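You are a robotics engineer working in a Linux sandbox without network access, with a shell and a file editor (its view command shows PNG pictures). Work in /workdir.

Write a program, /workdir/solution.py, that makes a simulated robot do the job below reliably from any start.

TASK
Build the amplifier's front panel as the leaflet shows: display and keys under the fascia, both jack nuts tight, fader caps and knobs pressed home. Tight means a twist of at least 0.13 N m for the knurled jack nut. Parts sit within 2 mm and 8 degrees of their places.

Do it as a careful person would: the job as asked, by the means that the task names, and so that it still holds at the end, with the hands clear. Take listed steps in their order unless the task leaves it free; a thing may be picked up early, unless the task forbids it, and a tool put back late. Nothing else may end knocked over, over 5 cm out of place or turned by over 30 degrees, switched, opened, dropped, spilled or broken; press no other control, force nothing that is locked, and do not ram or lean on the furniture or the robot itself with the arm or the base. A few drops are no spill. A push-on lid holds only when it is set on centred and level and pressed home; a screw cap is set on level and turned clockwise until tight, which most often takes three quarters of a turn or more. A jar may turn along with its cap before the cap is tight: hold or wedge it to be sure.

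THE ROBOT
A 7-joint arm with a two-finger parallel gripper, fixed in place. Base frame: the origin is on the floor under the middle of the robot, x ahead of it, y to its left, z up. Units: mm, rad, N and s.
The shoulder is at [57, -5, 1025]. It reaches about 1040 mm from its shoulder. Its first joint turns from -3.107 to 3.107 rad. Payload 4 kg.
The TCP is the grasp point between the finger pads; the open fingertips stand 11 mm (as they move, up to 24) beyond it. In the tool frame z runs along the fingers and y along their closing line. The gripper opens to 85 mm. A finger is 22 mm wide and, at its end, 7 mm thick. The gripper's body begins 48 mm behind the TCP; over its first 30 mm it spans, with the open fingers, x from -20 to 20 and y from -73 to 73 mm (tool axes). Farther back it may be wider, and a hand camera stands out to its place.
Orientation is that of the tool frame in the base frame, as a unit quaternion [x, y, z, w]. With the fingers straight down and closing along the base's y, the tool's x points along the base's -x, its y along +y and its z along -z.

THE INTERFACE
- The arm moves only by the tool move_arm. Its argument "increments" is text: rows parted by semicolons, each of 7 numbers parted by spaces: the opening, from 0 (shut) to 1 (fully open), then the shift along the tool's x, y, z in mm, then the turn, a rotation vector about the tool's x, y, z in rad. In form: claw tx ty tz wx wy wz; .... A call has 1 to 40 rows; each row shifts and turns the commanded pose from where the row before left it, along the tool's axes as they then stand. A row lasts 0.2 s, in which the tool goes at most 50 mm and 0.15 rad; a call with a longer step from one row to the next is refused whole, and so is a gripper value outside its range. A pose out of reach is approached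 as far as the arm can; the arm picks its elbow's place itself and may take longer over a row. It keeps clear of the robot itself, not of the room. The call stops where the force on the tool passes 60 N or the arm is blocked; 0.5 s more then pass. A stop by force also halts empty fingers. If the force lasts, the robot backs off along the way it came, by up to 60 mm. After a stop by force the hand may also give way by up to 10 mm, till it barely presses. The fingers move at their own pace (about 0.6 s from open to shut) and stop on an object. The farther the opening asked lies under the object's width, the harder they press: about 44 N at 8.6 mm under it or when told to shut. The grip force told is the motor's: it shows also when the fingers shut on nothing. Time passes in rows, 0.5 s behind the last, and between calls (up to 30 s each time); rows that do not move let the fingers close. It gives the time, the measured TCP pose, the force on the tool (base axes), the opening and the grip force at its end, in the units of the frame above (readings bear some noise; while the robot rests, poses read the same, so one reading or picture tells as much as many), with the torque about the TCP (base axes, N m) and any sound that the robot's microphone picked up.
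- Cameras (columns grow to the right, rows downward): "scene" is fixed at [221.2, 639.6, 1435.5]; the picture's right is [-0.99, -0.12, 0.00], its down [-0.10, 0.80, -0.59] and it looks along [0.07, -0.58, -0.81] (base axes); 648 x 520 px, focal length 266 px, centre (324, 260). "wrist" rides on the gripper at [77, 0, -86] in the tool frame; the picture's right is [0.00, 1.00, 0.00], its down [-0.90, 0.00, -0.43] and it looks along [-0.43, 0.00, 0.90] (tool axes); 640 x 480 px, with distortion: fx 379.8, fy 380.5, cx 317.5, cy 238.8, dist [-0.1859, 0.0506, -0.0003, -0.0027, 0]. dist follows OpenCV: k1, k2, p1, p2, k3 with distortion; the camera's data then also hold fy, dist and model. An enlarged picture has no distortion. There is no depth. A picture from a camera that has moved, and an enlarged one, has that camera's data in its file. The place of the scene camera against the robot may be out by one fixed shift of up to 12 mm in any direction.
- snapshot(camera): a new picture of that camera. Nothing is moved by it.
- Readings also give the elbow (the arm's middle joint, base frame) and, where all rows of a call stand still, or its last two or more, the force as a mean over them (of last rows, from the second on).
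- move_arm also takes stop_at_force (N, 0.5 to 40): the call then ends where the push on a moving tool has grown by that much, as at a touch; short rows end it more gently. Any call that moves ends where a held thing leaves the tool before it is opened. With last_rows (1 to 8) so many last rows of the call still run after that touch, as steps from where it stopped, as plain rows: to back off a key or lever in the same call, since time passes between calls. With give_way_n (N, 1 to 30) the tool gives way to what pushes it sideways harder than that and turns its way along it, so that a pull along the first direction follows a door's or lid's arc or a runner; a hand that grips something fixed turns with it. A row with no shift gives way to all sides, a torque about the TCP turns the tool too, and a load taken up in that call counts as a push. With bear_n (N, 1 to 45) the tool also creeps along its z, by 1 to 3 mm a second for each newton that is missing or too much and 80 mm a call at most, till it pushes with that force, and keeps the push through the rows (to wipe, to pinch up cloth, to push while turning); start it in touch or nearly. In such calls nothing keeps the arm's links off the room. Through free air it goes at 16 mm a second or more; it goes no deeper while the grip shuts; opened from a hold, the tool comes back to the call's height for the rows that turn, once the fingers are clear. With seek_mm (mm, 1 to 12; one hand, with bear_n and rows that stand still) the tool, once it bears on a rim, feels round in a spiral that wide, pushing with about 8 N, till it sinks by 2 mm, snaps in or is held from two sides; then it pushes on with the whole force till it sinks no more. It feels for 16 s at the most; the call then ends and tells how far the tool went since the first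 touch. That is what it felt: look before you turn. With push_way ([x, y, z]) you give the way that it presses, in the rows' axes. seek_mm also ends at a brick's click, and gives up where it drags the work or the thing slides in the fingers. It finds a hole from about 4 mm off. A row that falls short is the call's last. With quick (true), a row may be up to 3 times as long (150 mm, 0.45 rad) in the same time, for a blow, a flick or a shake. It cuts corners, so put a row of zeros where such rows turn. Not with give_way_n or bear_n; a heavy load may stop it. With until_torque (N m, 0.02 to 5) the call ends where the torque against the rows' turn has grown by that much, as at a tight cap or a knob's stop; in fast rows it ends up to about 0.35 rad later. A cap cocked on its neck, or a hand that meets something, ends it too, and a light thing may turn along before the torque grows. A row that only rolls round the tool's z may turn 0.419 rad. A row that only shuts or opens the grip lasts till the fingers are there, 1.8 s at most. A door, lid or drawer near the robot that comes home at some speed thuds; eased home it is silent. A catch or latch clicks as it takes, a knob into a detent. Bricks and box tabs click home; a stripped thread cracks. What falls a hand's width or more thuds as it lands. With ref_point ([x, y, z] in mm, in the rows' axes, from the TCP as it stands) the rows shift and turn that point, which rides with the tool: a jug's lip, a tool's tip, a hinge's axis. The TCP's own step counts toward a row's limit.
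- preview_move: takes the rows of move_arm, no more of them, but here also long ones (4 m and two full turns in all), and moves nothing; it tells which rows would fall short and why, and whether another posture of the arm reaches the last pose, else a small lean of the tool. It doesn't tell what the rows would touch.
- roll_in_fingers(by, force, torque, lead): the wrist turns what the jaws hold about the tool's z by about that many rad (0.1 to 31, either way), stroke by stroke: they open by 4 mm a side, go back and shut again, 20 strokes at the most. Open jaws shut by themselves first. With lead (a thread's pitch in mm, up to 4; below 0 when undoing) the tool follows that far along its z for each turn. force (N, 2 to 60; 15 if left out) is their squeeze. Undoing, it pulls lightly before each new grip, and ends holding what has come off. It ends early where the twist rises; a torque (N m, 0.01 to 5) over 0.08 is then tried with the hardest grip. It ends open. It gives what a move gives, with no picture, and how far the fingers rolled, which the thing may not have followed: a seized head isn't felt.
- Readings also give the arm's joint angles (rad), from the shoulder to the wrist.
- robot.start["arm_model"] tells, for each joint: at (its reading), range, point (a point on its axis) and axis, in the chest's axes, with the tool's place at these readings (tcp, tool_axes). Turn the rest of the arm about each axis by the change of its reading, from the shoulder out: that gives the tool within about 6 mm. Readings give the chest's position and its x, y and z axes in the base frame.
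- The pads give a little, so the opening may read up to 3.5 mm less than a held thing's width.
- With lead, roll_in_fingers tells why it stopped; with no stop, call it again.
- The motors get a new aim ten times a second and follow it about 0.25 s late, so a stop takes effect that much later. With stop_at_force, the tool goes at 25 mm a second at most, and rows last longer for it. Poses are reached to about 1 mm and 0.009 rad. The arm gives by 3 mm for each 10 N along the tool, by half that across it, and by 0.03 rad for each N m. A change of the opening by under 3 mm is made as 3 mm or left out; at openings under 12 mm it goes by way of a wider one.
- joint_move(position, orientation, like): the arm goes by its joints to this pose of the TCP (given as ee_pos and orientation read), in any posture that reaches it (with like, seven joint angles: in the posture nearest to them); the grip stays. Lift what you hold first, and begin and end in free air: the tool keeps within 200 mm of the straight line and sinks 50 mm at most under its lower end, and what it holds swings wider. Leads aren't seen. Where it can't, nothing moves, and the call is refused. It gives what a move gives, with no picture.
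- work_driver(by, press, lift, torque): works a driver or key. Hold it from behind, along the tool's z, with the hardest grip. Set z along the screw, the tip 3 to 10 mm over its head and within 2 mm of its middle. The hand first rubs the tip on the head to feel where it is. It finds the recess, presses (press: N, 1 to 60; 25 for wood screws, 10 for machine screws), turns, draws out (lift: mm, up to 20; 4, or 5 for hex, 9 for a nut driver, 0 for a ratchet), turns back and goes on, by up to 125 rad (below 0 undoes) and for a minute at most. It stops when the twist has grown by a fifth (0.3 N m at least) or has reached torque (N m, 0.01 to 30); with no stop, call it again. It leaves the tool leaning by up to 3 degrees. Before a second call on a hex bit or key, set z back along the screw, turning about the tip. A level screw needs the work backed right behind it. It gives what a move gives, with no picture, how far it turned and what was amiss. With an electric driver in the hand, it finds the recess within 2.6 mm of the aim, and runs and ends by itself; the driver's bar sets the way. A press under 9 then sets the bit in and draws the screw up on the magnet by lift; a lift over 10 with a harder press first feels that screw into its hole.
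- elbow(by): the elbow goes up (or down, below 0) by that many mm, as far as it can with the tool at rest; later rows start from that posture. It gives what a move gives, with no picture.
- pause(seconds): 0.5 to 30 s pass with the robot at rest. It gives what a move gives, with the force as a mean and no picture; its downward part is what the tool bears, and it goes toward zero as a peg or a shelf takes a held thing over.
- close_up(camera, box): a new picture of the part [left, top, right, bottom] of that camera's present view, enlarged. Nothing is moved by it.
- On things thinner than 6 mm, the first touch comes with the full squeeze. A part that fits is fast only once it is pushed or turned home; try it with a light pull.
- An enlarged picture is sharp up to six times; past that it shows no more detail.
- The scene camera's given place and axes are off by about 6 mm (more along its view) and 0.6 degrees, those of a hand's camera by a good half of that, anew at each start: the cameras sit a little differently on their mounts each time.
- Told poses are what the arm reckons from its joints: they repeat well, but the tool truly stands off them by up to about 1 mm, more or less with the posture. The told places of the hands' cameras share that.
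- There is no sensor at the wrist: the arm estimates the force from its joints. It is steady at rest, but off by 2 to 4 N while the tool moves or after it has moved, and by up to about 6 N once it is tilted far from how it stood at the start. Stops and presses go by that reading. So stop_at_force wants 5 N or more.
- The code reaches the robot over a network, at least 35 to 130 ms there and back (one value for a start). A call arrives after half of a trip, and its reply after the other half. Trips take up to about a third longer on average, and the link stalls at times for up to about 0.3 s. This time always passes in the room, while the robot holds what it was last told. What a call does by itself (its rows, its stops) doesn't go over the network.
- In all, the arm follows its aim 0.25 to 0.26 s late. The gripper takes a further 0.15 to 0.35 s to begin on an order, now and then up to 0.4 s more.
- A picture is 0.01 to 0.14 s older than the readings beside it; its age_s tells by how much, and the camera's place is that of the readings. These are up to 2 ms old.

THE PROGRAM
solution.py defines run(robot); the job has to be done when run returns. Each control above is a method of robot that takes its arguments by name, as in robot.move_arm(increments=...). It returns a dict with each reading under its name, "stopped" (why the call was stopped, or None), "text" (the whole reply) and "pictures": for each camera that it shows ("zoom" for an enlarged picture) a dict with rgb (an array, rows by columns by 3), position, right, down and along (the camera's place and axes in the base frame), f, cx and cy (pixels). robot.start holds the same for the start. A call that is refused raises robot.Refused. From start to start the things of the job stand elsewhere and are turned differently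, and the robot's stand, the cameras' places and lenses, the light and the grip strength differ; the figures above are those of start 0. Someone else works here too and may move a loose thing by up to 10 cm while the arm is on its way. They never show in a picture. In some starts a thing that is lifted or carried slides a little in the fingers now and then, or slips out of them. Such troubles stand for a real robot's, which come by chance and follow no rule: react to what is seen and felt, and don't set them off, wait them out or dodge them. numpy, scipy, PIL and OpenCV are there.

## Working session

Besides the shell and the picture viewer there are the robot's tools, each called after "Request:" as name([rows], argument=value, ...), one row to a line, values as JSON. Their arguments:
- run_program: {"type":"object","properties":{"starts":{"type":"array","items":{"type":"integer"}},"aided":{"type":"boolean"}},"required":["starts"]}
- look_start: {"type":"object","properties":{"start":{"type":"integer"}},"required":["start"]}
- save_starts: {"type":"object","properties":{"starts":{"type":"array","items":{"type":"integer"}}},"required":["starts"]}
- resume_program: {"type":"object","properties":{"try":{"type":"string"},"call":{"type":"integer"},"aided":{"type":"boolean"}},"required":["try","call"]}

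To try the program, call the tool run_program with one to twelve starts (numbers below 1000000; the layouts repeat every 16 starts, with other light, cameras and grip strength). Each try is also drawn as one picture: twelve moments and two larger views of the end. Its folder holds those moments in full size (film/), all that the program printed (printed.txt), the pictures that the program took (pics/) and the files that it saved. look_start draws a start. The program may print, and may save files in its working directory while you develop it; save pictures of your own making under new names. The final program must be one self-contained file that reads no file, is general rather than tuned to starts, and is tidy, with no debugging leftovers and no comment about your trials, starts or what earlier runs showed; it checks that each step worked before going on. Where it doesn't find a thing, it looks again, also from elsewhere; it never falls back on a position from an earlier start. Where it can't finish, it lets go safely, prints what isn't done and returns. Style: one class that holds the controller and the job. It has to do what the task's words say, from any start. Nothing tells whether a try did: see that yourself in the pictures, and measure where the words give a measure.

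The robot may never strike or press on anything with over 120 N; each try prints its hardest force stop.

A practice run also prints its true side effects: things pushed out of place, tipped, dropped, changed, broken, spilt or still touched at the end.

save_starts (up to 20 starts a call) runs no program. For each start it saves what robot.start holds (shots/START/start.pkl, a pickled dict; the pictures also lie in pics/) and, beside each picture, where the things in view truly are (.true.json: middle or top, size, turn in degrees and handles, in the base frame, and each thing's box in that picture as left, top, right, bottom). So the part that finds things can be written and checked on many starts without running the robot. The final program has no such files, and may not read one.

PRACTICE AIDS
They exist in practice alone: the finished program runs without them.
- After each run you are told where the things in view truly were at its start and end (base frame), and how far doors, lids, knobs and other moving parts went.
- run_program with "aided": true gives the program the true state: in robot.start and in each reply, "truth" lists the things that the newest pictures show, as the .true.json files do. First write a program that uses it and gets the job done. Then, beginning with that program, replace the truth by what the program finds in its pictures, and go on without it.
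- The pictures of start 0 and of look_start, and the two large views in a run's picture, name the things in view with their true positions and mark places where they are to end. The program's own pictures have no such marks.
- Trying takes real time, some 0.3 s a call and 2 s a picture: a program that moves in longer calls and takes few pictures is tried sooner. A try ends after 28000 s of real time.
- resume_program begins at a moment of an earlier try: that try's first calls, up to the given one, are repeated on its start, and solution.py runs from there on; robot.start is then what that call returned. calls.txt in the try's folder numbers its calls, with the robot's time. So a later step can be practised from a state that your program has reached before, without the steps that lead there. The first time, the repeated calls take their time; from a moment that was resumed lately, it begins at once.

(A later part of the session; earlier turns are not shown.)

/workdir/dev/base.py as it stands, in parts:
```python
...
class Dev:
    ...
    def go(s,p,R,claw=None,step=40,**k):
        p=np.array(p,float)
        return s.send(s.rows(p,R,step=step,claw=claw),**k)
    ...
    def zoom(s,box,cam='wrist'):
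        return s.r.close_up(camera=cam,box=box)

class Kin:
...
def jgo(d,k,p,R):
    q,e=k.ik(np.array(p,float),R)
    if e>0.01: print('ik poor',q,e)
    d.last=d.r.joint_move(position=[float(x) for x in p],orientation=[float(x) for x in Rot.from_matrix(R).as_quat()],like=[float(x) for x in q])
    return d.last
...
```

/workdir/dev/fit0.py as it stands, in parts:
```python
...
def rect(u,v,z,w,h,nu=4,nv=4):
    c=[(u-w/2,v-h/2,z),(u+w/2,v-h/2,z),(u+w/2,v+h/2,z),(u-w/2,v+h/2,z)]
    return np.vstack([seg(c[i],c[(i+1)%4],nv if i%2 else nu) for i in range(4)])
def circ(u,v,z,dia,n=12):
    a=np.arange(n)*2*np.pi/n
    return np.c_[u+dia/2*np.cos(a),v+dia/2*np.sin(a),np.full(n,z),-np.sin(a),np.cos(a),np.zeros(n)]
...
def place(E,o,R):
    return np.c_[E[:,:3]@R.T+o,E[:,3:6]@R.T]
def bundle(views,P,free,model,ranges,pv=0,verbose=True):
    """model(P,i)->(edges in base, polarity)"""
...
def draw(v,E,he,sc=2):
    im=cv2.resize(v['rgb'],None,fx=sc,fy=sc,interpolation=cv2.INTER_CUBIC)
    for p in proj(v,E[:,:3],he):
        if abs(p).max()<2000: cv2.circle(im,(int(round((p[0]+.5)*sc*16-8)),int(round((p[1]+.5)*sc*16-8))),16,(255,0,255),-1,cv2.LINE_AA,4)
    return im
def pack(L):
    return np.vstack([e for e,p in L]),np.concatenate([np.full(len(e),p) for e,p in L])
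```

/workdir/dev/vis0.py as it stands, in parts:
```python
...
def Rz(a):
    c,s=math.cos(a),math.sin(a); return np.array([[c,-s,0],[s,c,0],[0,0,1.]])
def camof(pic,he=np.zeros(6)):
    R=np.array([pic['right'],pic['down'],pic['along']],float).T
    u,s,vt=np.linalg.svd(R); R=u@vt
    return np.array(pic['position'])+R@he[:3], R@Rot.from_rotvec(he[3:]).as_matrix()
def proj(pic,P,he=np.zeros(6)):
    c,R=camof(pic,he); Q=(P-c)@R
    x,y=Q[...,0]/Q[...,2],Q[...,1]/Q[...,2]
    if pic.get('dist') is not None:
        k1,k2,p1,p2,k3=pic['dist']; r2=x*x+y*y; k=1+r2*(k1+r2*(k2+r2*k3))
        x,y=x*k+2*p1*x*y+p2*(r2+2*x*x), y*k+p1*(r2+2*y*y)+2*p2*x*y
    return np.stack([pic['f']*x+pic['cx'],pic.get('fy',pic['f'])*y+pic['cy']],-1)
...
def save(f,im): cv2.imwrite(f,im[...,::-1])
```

```bash
cd /workdir; cat > dev/g2.py <<'EOF'
from fit0 import *
D=pickle.load(open('dev/data5.pkl','rb')); data=D['data']
F=pickle.load(open('dev/P_fascia.pkl','rb'))
he=np.array([F[k] for k in('hx','hy','hz','ha','hb','hc')])*[1,1,1,1e-3,1e-3,1e-3]
views=[d['pic'] for d in data[9:19]]+[data[i]['pic'] for i in (0,1,2,3,4,5,6,28,29,30,31)]
G=[]
for v in views:
    g=cv2.GaussianBlur(v['rgb'].astype(np.float32),(0,0),1.0)
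    G.append(np.sqrt(np.sqrt((cv2.Sobel(g,cv2.CV_32F,1,0)**2+cv2.Sobel(g,cv2.CV_32F,0,1)**2).sum(2))))
def score(E,o,yaw):
    E=place(E,o,Rz(math.radians(yaw))); s=[]
    for v,g in zip(views,G):
        p=proj(v,E[:,:3],he).astype(np.float32); ok=(p[:,0]>0)&(p[:,0]<639)&(p[:,1]>0)&(p[:,1]<(295 if 'dist' in v else 479))
        if ok.any(): s.append(cv2.remap(g,p[ok,None,0],p[ok,None,1],cv2.INTER_LINEAR).ravel())
    return np.concatenate(s).mean()
import itertools
best=max((score(np.vstack([rect(-25+24*i,20,z,w,h,2,5) for i in range(5)]),[x,y,750.3],yaw),x,y,yaw,z,w,h) for x in (629,630,631) for y in (213,214,215) for yaw in(-50.7,) for z in range(26,36) for w in (8,9) for h in(38,40))
print(best); o=[best[1],best[2],750.3]; yaw=best[3]
def scan(name,fn,*rs):
    r=sorted([(round(float(score(fn(*a),o,yaw)),2),*a) for a in itertools.product(*rs)],reverse=True); print(name,r[:4])
keys=[(-124,20)]+[(-82+26*i,-22) for i in range(4)]; pots=[(26+30*i,-22) for i in range(3)]+[(112,19)]
scan('keybody',lambda z,w:np.vstack([rect(u,v,z,w,w) for u,v in keys]),range(20,34),(11,12,13))
scan('stem',lambda z,w:np.vstack([rect(u,v,z,w,w,2,2) for u,v in keys]),range(26,42),(3.5,4,4.5,5))
scan('potbody',lambda z,w:np.vstack([circ(u,v,z,w) for u,v in pots]),range(26,42),(14,15,16,17))
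scan('shaft',lambda z,w:np.vstack([circ(u,v,z,w) for u,v in pots]),range(46,58),(4,4.5,5,6))
scan('jack',lambda z,w:np.vstack([circ(u,-22,z,w) for u in(-116,116)]),range(40,58),(6,7,8,9))
scan('jackbody',lambda z,w:np.vstack([rect(u,-22,z,w,w) for u in(-116,116)]),range(28,44),(14,15,16,17))
scan('sock',lambda z,w,h:rect(-74,20,z,w,h,8,3),range(24,38),(60,62,64),(12,13,14))
scan('sockhole',lambda z,d,w:np.vstack([circ(-74+s*d,20,z,w) for s in(-1,1)]),range(24,38),(25,26),(3,4,5))
scan('pcb',lambda z,w,h:rect(0,0,z,w,h,20,6),range(16,28),(292,296,300,304),(80,82,84,86))
scan('rail',lambda z,u,w,h:np.vstack([rect(s*u,0,z,w,h,2,8) for s in(-1,1)]),range(34,44),(147,148,149,150),(8,10),(82,84,86))
scan('base',lambda z,w,h:rect(0,0,z,w,h,20,6),range(0,10),(336,),(104,))
for i in range(5): scan('lever',lambda z,v,w,h:rect(-25+24*i,v,z,w,h,2,3),range(48,56),range(6,36),(2,),(5,))
EOF
time python3 dev/g2.py
```

```text
(np.float32(15.572593), 629, 214, -50.7, 31, 9, 40)
keybody [(11.76, 24, 13), (11.69, 25, 13), (11.32, 26, 13), (11.29, 23, 12)]
stem [(19.62, 35, 4), (19.53, 34, 4), (19.41, 35, 3.5), (19.08, 34, 3.5)]
potbody [(13.81, 34, 15), (13.44, 35, 15), (13.28, 34, 16), (13.25, 33, 15)]
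shaft [(15.27, 54, 4.5), (15.14, 53, 4.5), (15.06, 54, 4), (14.99, 53, 4)]
jack [(15.23, 46, 6), (14.43, 47, 6), (14.08, 45, 6), (14.0, 47, 7)]
jackbody [(10.14, 35, 16), (9.78, 34, 16), (9.74, 39, 14), (9.68, 34, 15)]
sock [(7.64, 30, 62, 14), (7.62, 29, 62, 14), (7.52, 29, 64, 14), (7.46, 31, 60, 14)]
sockhole [(8.45, 32, 25, 3), (8.4, 31, 25, 3), (8.35, 33, 25, 3), (8.2, 30, 25, 3)]
pcb [(12.03, 25, 304, 82), (11.97, 24, 304, 82), (11.78, 24, 292, 82), (11.78, 21, 292, 84)]
rail [(11.8, 35, 150, 8, 84), (11.71, 35, 150, 8, 86), (11.4, 35, 150, 10, 84), (11.3, 35, 150, 8, 82)]
base [(10.87, 7, 336, 104), (10.87, 6, 336, 104), (10.45, 8, 336, 104), (10.29, 5, 336, 104)]
lever [(15.35, 48, 26, 2, 5), (15.07, 49, 26, 2, 5), (14.54, 48, 27, 2, 5), (14.46, 49, 27, 2, 5)]
lever [(14.61, 48, 18, 2, 5), (14.0, 49, 18, 2, 5), (13.86, 48, 17, 2, 5), (13.68, 48, 19, 2, 5)]
lever [(13.49, 48, 13, 2, 5), (13.35, 49, 13, 2, 5), (13.22, 48, 14, 2, 5), (13.08, 49, 14, 2, 5)]
lever [(14.92, 48, 20, 2, 5), (14.8, 49, 20, 2, 5), (14.78, 49, 21, 2, 5), (14.53, 48, 21, 2, 5)]
lever [(15.49, 48, 29, 2, 5), (15.4, 48, 28, 2, 5), (15.05, 49, 28, 2, 5), (14.78, 49, 29, 2, 5)]
real	0m5.989s
user	0m6.078s
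sys	0m0.104s
```

```bash
cd /workdir; cat > dev/g3.py <<'EOF'
from fit0 import *
D=pickle.load(open('dev/data5.pkl','rb')); data=D['data']
F=pickle.load(open('dev/P_fascia.pkl','rb'))
views=[d['pic'] for d in data[9:19]]+[data[i]['pic'] for i in (0,1,2,3,4,5,6,28,29,30,31)]
P={k:F[k] for k in('hx','hy','hz','ha','hb','hc')}
P.update(x=629.3,y=214,z=750.3,yaw=-50.7,rx=0,ry=0,zf=31,fw=9,fh=40,zk=24.5,kw=12.5,zs=34.5,sw=3.8,zp=34.5,pd=15,zh=53.5,hd=4.5,zj=46,ji=6,jo=9,zjb=35,jw=16,zo=30,ow=62,oh=14,od=25,ohd=3,zr=35,ur=150,rw=8,rh=84,zb=6,bw=336,bh=104,zl=48,lw=2,lh=5,l0=26,l1=18,l2=13,l3=20,l4=28.5,vv=19,vp=20,vo=20,v2=-22,uv=112,up=-124,uo=-74,uj0=-116,uj1=116,uk=-82,ut=26,slw=2,slh=34)
def model(P):
    keys=[(P['up'],P['vp'])]+[(P['uk']+26*i,P['v2']) for i in range(4)]; pots=[(P['ut']+30*i,P['v2']) for i in range(3)]+[(P['uv'],P['vv'])]
    L=[(rect(-25+24*i,20,P['zf'],P['fw'],P['fh'],2,5),-1) for i in range(5)]
    L+=[(rect(u,v,P['zk'],P['kw'],P['kw'],2,2),0) for u,v in keys]+[(rect(u,v,P['zs'],P['sw'],P['sw'],1,1),-1) for u,v in keys]
    L+=[(circ(u,v,P['zp'],P['pd']),-1) for u,v in pots]+[(circ(u,v,P['zh'],P['hd'],8),-1) for u,v in pots]
    for u in(P['uj0'],P['uj1']): L+=[(circ(u,P['v2'],P['zj'],P['ji']),1),(circ(u,P['v2'],P['zj'],P['jo']),-1),(rect(u,P['v2'],P['zjb'],P['jw'],P['jw'],3,3),0)]
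    L+=[(rect(P['uo'],P['vo'],P['zo'],P['ow'],P['oh'],8,2),0)]+[(circ(P['uo']+s*P['od'],P['vo'],P['zo'],P['ohd'],6),1) for s in(-1,1)]
    L+=[(rect(s*P['ur'],0,P['zr'],P['rw'],P['rh'],2,8),0) for s in(-1,1)]+[(rect(0,0,P['zb'],P['bw'],P['bh'],16,6),0)]
    L+=[(rect(-25+24*i,P['l%d'%i],P['zl'],P['lw'],P['lh'],1,2),-1) for i in range(5)]
    E,pol=pack(L)
    return place(E,[P['x'],P['y'],P['z']],Rz(math.radians(P['yaw']))@Rot.from_rotvec([P['rx']/1e3,P['ry']/1e3,0]).as_matrix()),pol
he=bundle(views,P,['x','y','z','yaw','rx','ry'],model,[3,2],pv=2)
fr=[k for k in P if k not in('zf',) and '_' not in k]
he=bundle(views,P,fr,model,[2,2,1.5,1.5],pv=2)
print({k:round(float(v),2) for k,v in P.items() if '_' not in k})
pickle.dump(P,open('dev/P_board.pkl','wb'))
save('pics/o.png',np.vstack([draw(views[i],model(P)[0],he(i))[100:700] for i in(0,9)]))
EOF
time python3 dev/g3.py
```

```text
3 5654 median 0.44
2 5454 median 0.399
2 5501 median 0.214
2 5615 median 0.208
1.5 5521 median 0.192
1.5 5523 median 0.19
{'hx': 0.21, 'hy': -1.09, 'hz': -2.24, 'ha': -0.79, 'hb': -1.58, 'hc': 4.74, 'x': 629.31, 'y': 214.21, 'z': 750.27, 'yaw': -50.51, 'rx': -1.84, 'ry': 0.41, 'zf': 31.0, 'fw': 8.67, 'fh': 39.82, 'zk': 25.52, 'kw': 13.05, 'zs': 35.13, 'sw': 3.93, 'zp': 34.79, 'pd': 15.27, 'zh': 54.27, 'hd': 4.14, 'zj': 46.38, 'ji': 5.76, 'jo': 8.06, 'zjb': 35.07, 'jw': 15.88, 'zo': 32.36, 'ow': 60.13, 'oh': 15.93, 'od': 25.06, 'ohd': 3.39, 'zr': 35.02, 'ur': 150.56, 'rw': 8.81, 'rh': 83.95, 'zb': 7.67, 'bw': 337.11, 'bh': 103.28, 'zl': 49.06, 'lw': 1.76, 'lh': 4.77, 'l0': 25.95, 'l1': 17.96, 'l2': 12.92, 'l3': 19.93, 'l4': 27.91, 'vv': 19.1, 'vp': 20.25, 'vo': 20.16, 'v2': -21.96, 'uv': 111.98, 'up': -123.88, 'uo': -73.97, 'uj0': -116.04, 'uj1': 116.1, 'uk': -81.95, 'ut': 26.04, 'slw': 2.0, 'slh':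 34.0}
real	0m31.785s
user	0m38.415s
sys	0m0.390s
```

View /workdir/pics/o.png

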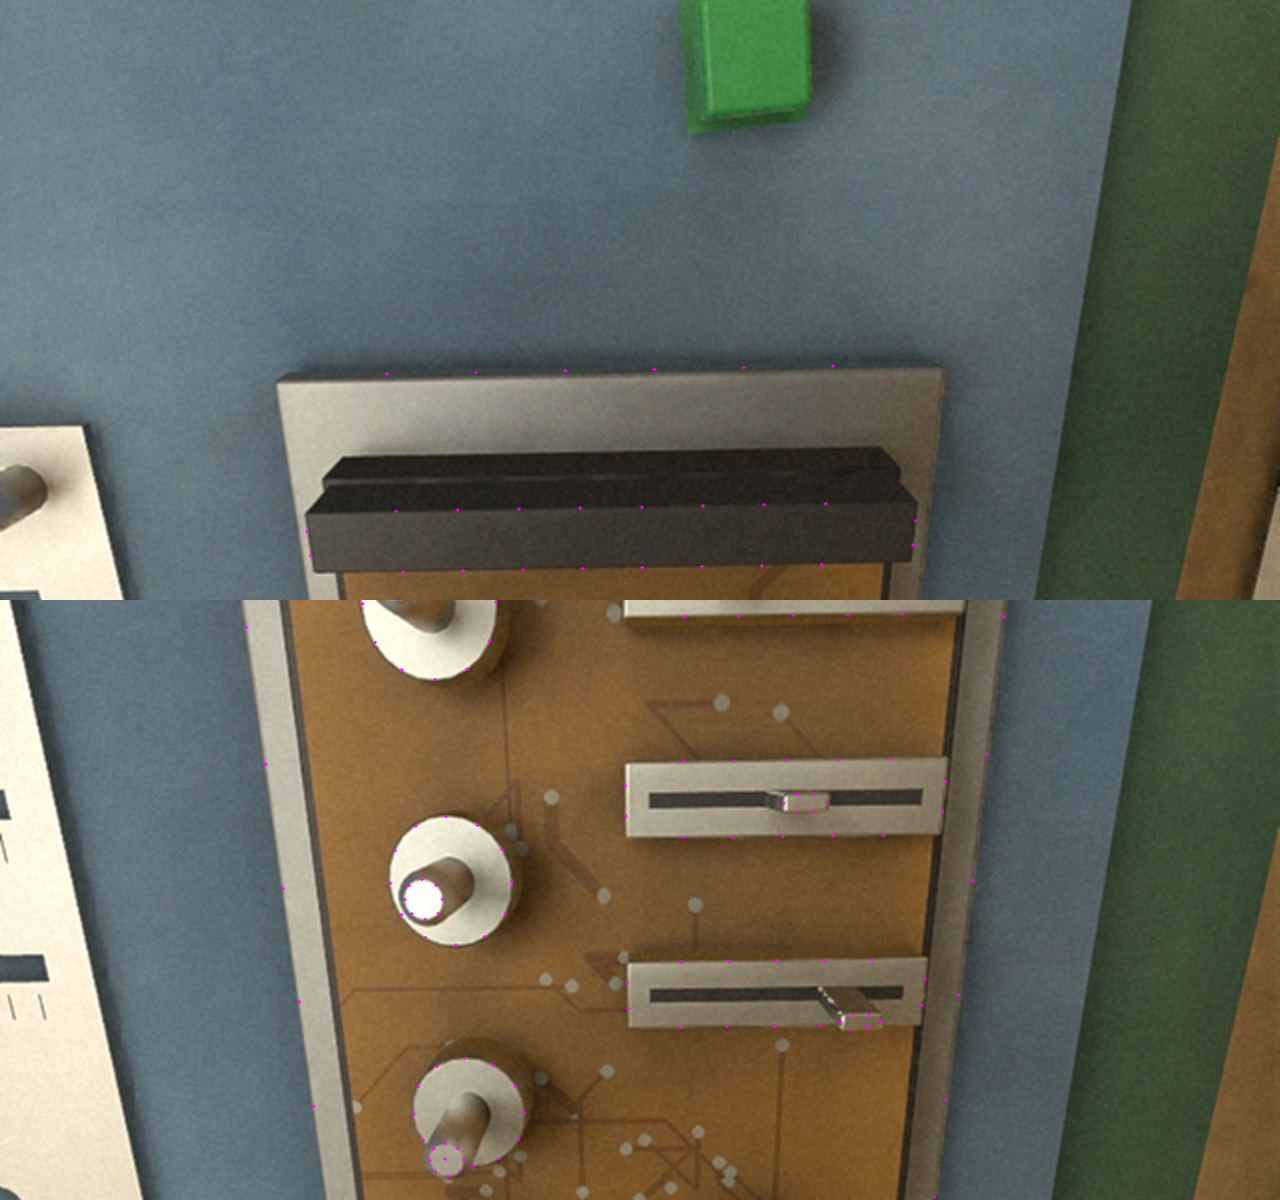

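```bash
cd /workdir; python3 -c "
import sys; sys.path.insert(0,'dev')
from vis0 import *
np.set_printoptions(precision=4)
D=pickle.load(open('dev/data5.pkl','rb'))
L=[]
for d in D['data']:
    c,R=camof(d['pic']); T=Rot.from_quat(d['q']).as_matrix(); L.append(np.r_[T.T@(c-d['p']),(T.T@R).ravel()])
print(np.mean(L,0),np.std(L,0))
L=[]
for s in range(16):
    st=pickle.load(open(f'shots/{s}/start.pkl','rb'))
    c,R=camof(st['pictures']['wrist']); T=Rot.from_quat(st['orientation']).as_matrix(); L.append(np.r_[T.T@(c-st['ee_pos']),(T.T@R).ravel()])
print(np.mean(L,0),np.std(L,0))
"
cat > dev/e5.py <<'EOF'
def run(robot):
    d=Dev(robot); k=Kin(robot.start)
    T=robot.start['truth']
    f=[t for t in T if t['name']=='fascia plate'][0]
    yaw=math.radians(f['yaw']); B=Rz(yaw)
    if (B[:,1]@f['centre'])<0: B=Rz(yaw+math.pi)
    def tool(a=0,pitch=0):
        R0=B@Rz(a)@np.array([[0,-1,0],[-1,0,0],[0,0,-1.]])
        return R0@Rot.from_rotvec([0,pitch,0]).as_matrix()
    data=[]
    def shot(P,size,tag):
        p,R=d.p,d.R; q=R.T@(P-p)-[77,0,-86]
        x,y,z=q[1],q@[-.903,0,-.43],q@[-.43,0,.903]
        r2=(x*x+y*y)/z/z; kk=1-0.1859*r2+.05*r2*r2
        cx,cy=317.5+380*x/z*kk,238.8+380*y/z*kk; h=size/z*380/2
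        r=d.zoom([int(cx-h),int(cy-h*.75),int(cx+h),int(cy+h*.75)])
        data.append(dict(pic=r['pictures']['zoom'],p=d.p,q=d.last['orientation'],tag=tag,P=P))
    seen=set()
    for t in T:
        if t['name'] in seen or t['name']=='fascia plate' or t['size'][0]>100: continue
        if t['name']!='display module' and ONLY: continue
        seen.add(t['name']); P=np.array(t['centre']); print(t)
        for i,(a,pit) in enumerate(((0,0.15),(1.3,-0.5),(-1.3,-0.3))):
            R=tool(math.pi+a,pit); p=P-R@[15,0,65]
            jgo(d,k,p,R) if i==0 else d.go(p,R)
            shot(P,100 if t['name']=='display module' else 50,t['name'])
        d.go(d.p+[0,0,40],tool(math.pi))
    pickle.dump(dict(data=data,B=B),open('data.pkl','wb'))
EOF
(cat dev/base.py; echo ONLY=False; cat dev/e5.py) > solution.py
```

```text
[ 76.1348   0.2215 -86.5104   0.001   -0.9028  -0.43     1.       0.001    0.0002   0.0003  -0.43     0.9028] [0.215  0.1836 0.1913 0.0012 0.0007 0.0015 0.     0.0013 0.0014 0.0014 0.0015 0.0007]
[ 76.1268   0.2434 -86.4032   0.0004  -0.9027  -0.4302   1.       0.0003   0.0003  -0.0001  -0.4302   0.9027] [0.1602 0.1422 0.1759 0.0009 0.0005 0.0011 0.     0.0011 0.001  0.0012 0.0011 0.0005]
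```

Request:
run_program(starts=[5,0], aided=true)

```text
start 5: the program ran to its end; ended at 65 s after 35 calls; force stops 0; side effects: none; picture: runs/007_start5/film.png
truly, at the start (base frame, mm): fascia plate middle [529.0, 132.0, 766.0], turned -51.0 degrees; display module middle [383.0, 434.0, 758.0], turned 31.0 degrees; key cap middle [448.0, 466.0, 758.0], turned -56.0 degrees; key cap middle [480.0, 428.0, 758.0], turned -51.0 degrees; key cap middle [512.0, 389.0, 758.0], turned -46.0 degrees; key cap middle [422.0, 412.0, 758.0], turned -56.0 degrees; key cap middle [453.0, 374.0, 758.0], turned -51.0 degrees; knurled jack nut middle [346.0, 370.0, 753.0], turned -51.0 degrees; knurled jack nut middle [380.0, 334.0, 753.0], turned 22.0 degrees; fader cap middle [386.0, 156.0, 756.0], turned -55.0 degrees; fader cap middle [421.0, 114.0, 756.0], turned -51.0 degrees; fader cap middle [456.0, 71.0, 756.0], turned -47.0 degrees; fader cap middle [491.0, 29.0, 756.0], turned -55.0 degrees; fader cap middle [519.0, 5.0, 756.0], turned 154.0 degrees; tone knob middle [730.0, 6.0, 758.0], turned -51.0 degrees; tone knob middle [756.0, -57.0, 758.0], turned -51.0 degrees
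truly, at the end (base frame, mm): fascia plate middle [529.0, 132.0, 766.0], turned -51.0 degrees; display module middle [383.0, 434.0, 758.0], turned 31.0 degrees; fader cap middle [421.0, 114.0, 756.0], turned -51.0 degrees; fader cap middle [456.0, 71.0, 756.0], turned -47.0 degrees; fader cap middle [519.0, 5.0, 756.0], turned 154.0 degrees; tone knob middle [730.0, 6.0, 758.0], turned -51.0 degrees; tone knob middle [756.0, -57.0, 758.0], turned -51.0 degrees; tone knob middle [678.0, -57.0, 758.0], turned -51.0 degrees; volume knob middle [804.0, 56.0, 759.0], turned 156.0 degrees; control board middle [630.0, 214.0, 776.0], turned -51.0 degrees; blue job board middle [556.0, 154.0, 749.0], turned -51.0 degrees; green signal lead middle [956.0, -111.0, 742.0]; front panel leaflet middle [789.0, 359.0, 873.0], turned -49.0 degrees; white signal lead middle [1029.0, -200.0, 742.0]
{'name': 'display module', 'centre': [383.0, 434.0, 758.0], 'size': [66.0, 22.0, 17.0], 'yaw': 31.0, 'tilt': 0, 'foot_top_z': [749.0, 766.0]}
{'name': 'key cap', 'centre': [448.0, 466.0, 758.0], 'size': [17.0, 17.0, 18.0], 'yaw': -56.0, 'tilt': 0, 'foot_top_z': [749.0, 767.0]}
{'name': 'knurled jack nut', 'centre': [346.0, 370.0, 753.0], 'size': [18.0, 18.0, 9.0], 'yaw': -51.0, 'tilt': 0, 'foot_top_z': [749.0, 758.0]}
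{'name': 'fader cap', 'centre': [386.0, 156.0, 756.0], 'size': [12.0, 16.0, 14.0], 'yaw': -55.0, 'tilt': 0, 'foot_top_z': [749.0, 763.0]}
{'name': 'tone knob', 'centre': [730.0, 6.0, 758.0], 'size': [18.0, 18.0, 19.0], 'yaw': -51.0, 'tilt': 0, 'foot_top_z': [749.0, 768.0]}

start 0: the program ran to its end; ended at 63 s after 35 calls; force stops 0; side effects: none; picture: runs/007_start0/film.png
truly, at the start (base frame, mm): fascia plate middle [499.0, 289.0, 766.0], turned -39.0 degrees; display module middle [319.0, 229.0, 749.0], turned 131.0 degrees; key cap middle [368.0, 612.0, 758.0], turned 7.0 degrees; key cap middle [393.0, 570.0, 758.0], turned -39.0 degrees; key cap middle [432.0, 538.0, 758.0], turned -34.0 degrees; key cap middle [339.0, 543.0, 758.0], turned -44.0 degrees; key cap middle [400.0, 518.0, 758.0], turned -86.0 degrees; knurled jack nut middle [273.0, 487.0, 753.0], turned -39.0 degrees; knurled jack nut middle [324.0, 446.0, 753.0], turned -39.0 degrees; fader cap middle [354.0, 311.0, 756.0], turned -3.0 degrees; fader cap middle [384.0, 283.0, 756.0], turned -75.0 degrees; fader cap middle [439.0, 215.0, 756.0], turned -35.0 degrees; fader cap middle [481.0, 181.0, 756.0], turned -43.0 degrees; fader cap middle [524.0, 146.0, 756.0], turned -39.0 degrees; tone knob middle [721.0, 204.0, 758.0], turned -39.0 degrees; tone knob middle [758.0, 148.0, 758.0], turned -39.0 degrees
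truly, at the end (base frame, mm): fascia plate middle [499.0, 289.0, 766.0], turned -39.0 degrees; display module middle [319.0, 229.0, 749.0], turned 131.0 degrees; key cap middle [368.0, 612.0, 758.0], turned 7.0 degrees; key cap middle [393.0, 570.0, 758.0], turned -39.0 degrees; key cap middle [432.0, 538.0, 758.0], turned -34.0 degrees; key cap middle [339.0, 543.0, 758.0], turned -44.0 degrees; key cap middle [400.0, 518.0, 758.0], turned -86.0 degrees; knurled jack nut middle [273.0, 487.0, 753.0], turned -39.0 degrees; knurled jack nut middle [324.0, 446.0, 753.0], turned -39.0 degrees; fader cap middle [354.0, 311.0, 756.0], turned -3.0 degrees; fader cap middle [384.0, 283.0, 756.0], turned -75.0 degrees; fader cap middle [439.0, 215.0, 756.0], turned -35.0 degrees; fader cap middle [481.0, 181.0, 756.0], turned -43.0 degrees; fader cap middle [524.0, 146.0, 756.0], turned -39.0 degrees; tone knob middle [721.0, 204.0, 758.0], turned -39.0 degrees; tone knob middle [758.0, 148.0, 758.0], turned -39.0 degrees
{'name': 'display module', 'centre': [319.0, 229.0, 749.0], 'size': [66.0, 22.0, 17.0], 'yaw': 131.0, 'tilt': 180, 'foot_top_z': [740.0, 757.0]}
{'name': 'key cap', 'centre': [368.0, 612.0, 758.0], 'size': [17.0, 17.0, 18.0], 'yaw': 7.0, 'tilt': 0, 'foot_top_z': [749.0, 767.0]}
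{'name': 'knurled jack nut', 'centre': [273.0, 487.0, 753.0], 'size': [18.0, 18.0, 9.0], 'yaw': -39.0, 'tilt': 0, 'foot_top_z': [749.0, 758.0]}
{'name': 'fader cap', 'centre': [354.0, 311.0, 756.0], 'size': [12.0, 16.0, 14.0], 'yaw': -3.0, 'tilt': 0, 'foot_top_z': [749.0, 763.0]}
{'name': 'tone knob', 'centre': [721.0, 204.0, 758.0], 'size': [18.0, 18.0, 19.0], 'yaw': -39.0, 'tilt': 0, 'foot_top_z': [749.0, 768.0]}
```

```bash
cd /workdir; cp runs/007_start5/data.pkl dev/parts5.pkl; cp runs/007_start0/data.pkl dev/parts0.pkl; python3 -c "
import pickle,numpy as np,cv2
a=pickle.load(open('dev/parts5.pkl','rb'))['data']; b=pickle.load(open('dev/parts0.pkl','rb'))['data']
ims=[cv2.resize(d['pic']['rgb'],(426,320),interpolation=cv2.INTER_AREA) for d in a[:3]+b[:3]+a[3:]]
rows=[np.hstack(ims[i:i+3]) for i in range(0,len(ims),3)]
cv2.imwrite('pics/m.png',np.vstack(rows[:3])[...,::-1]); cv2.imwrite('pics/m2.png',np.vstack(rows[3:])[...,::-1])
"
```

```text
(no output)
```

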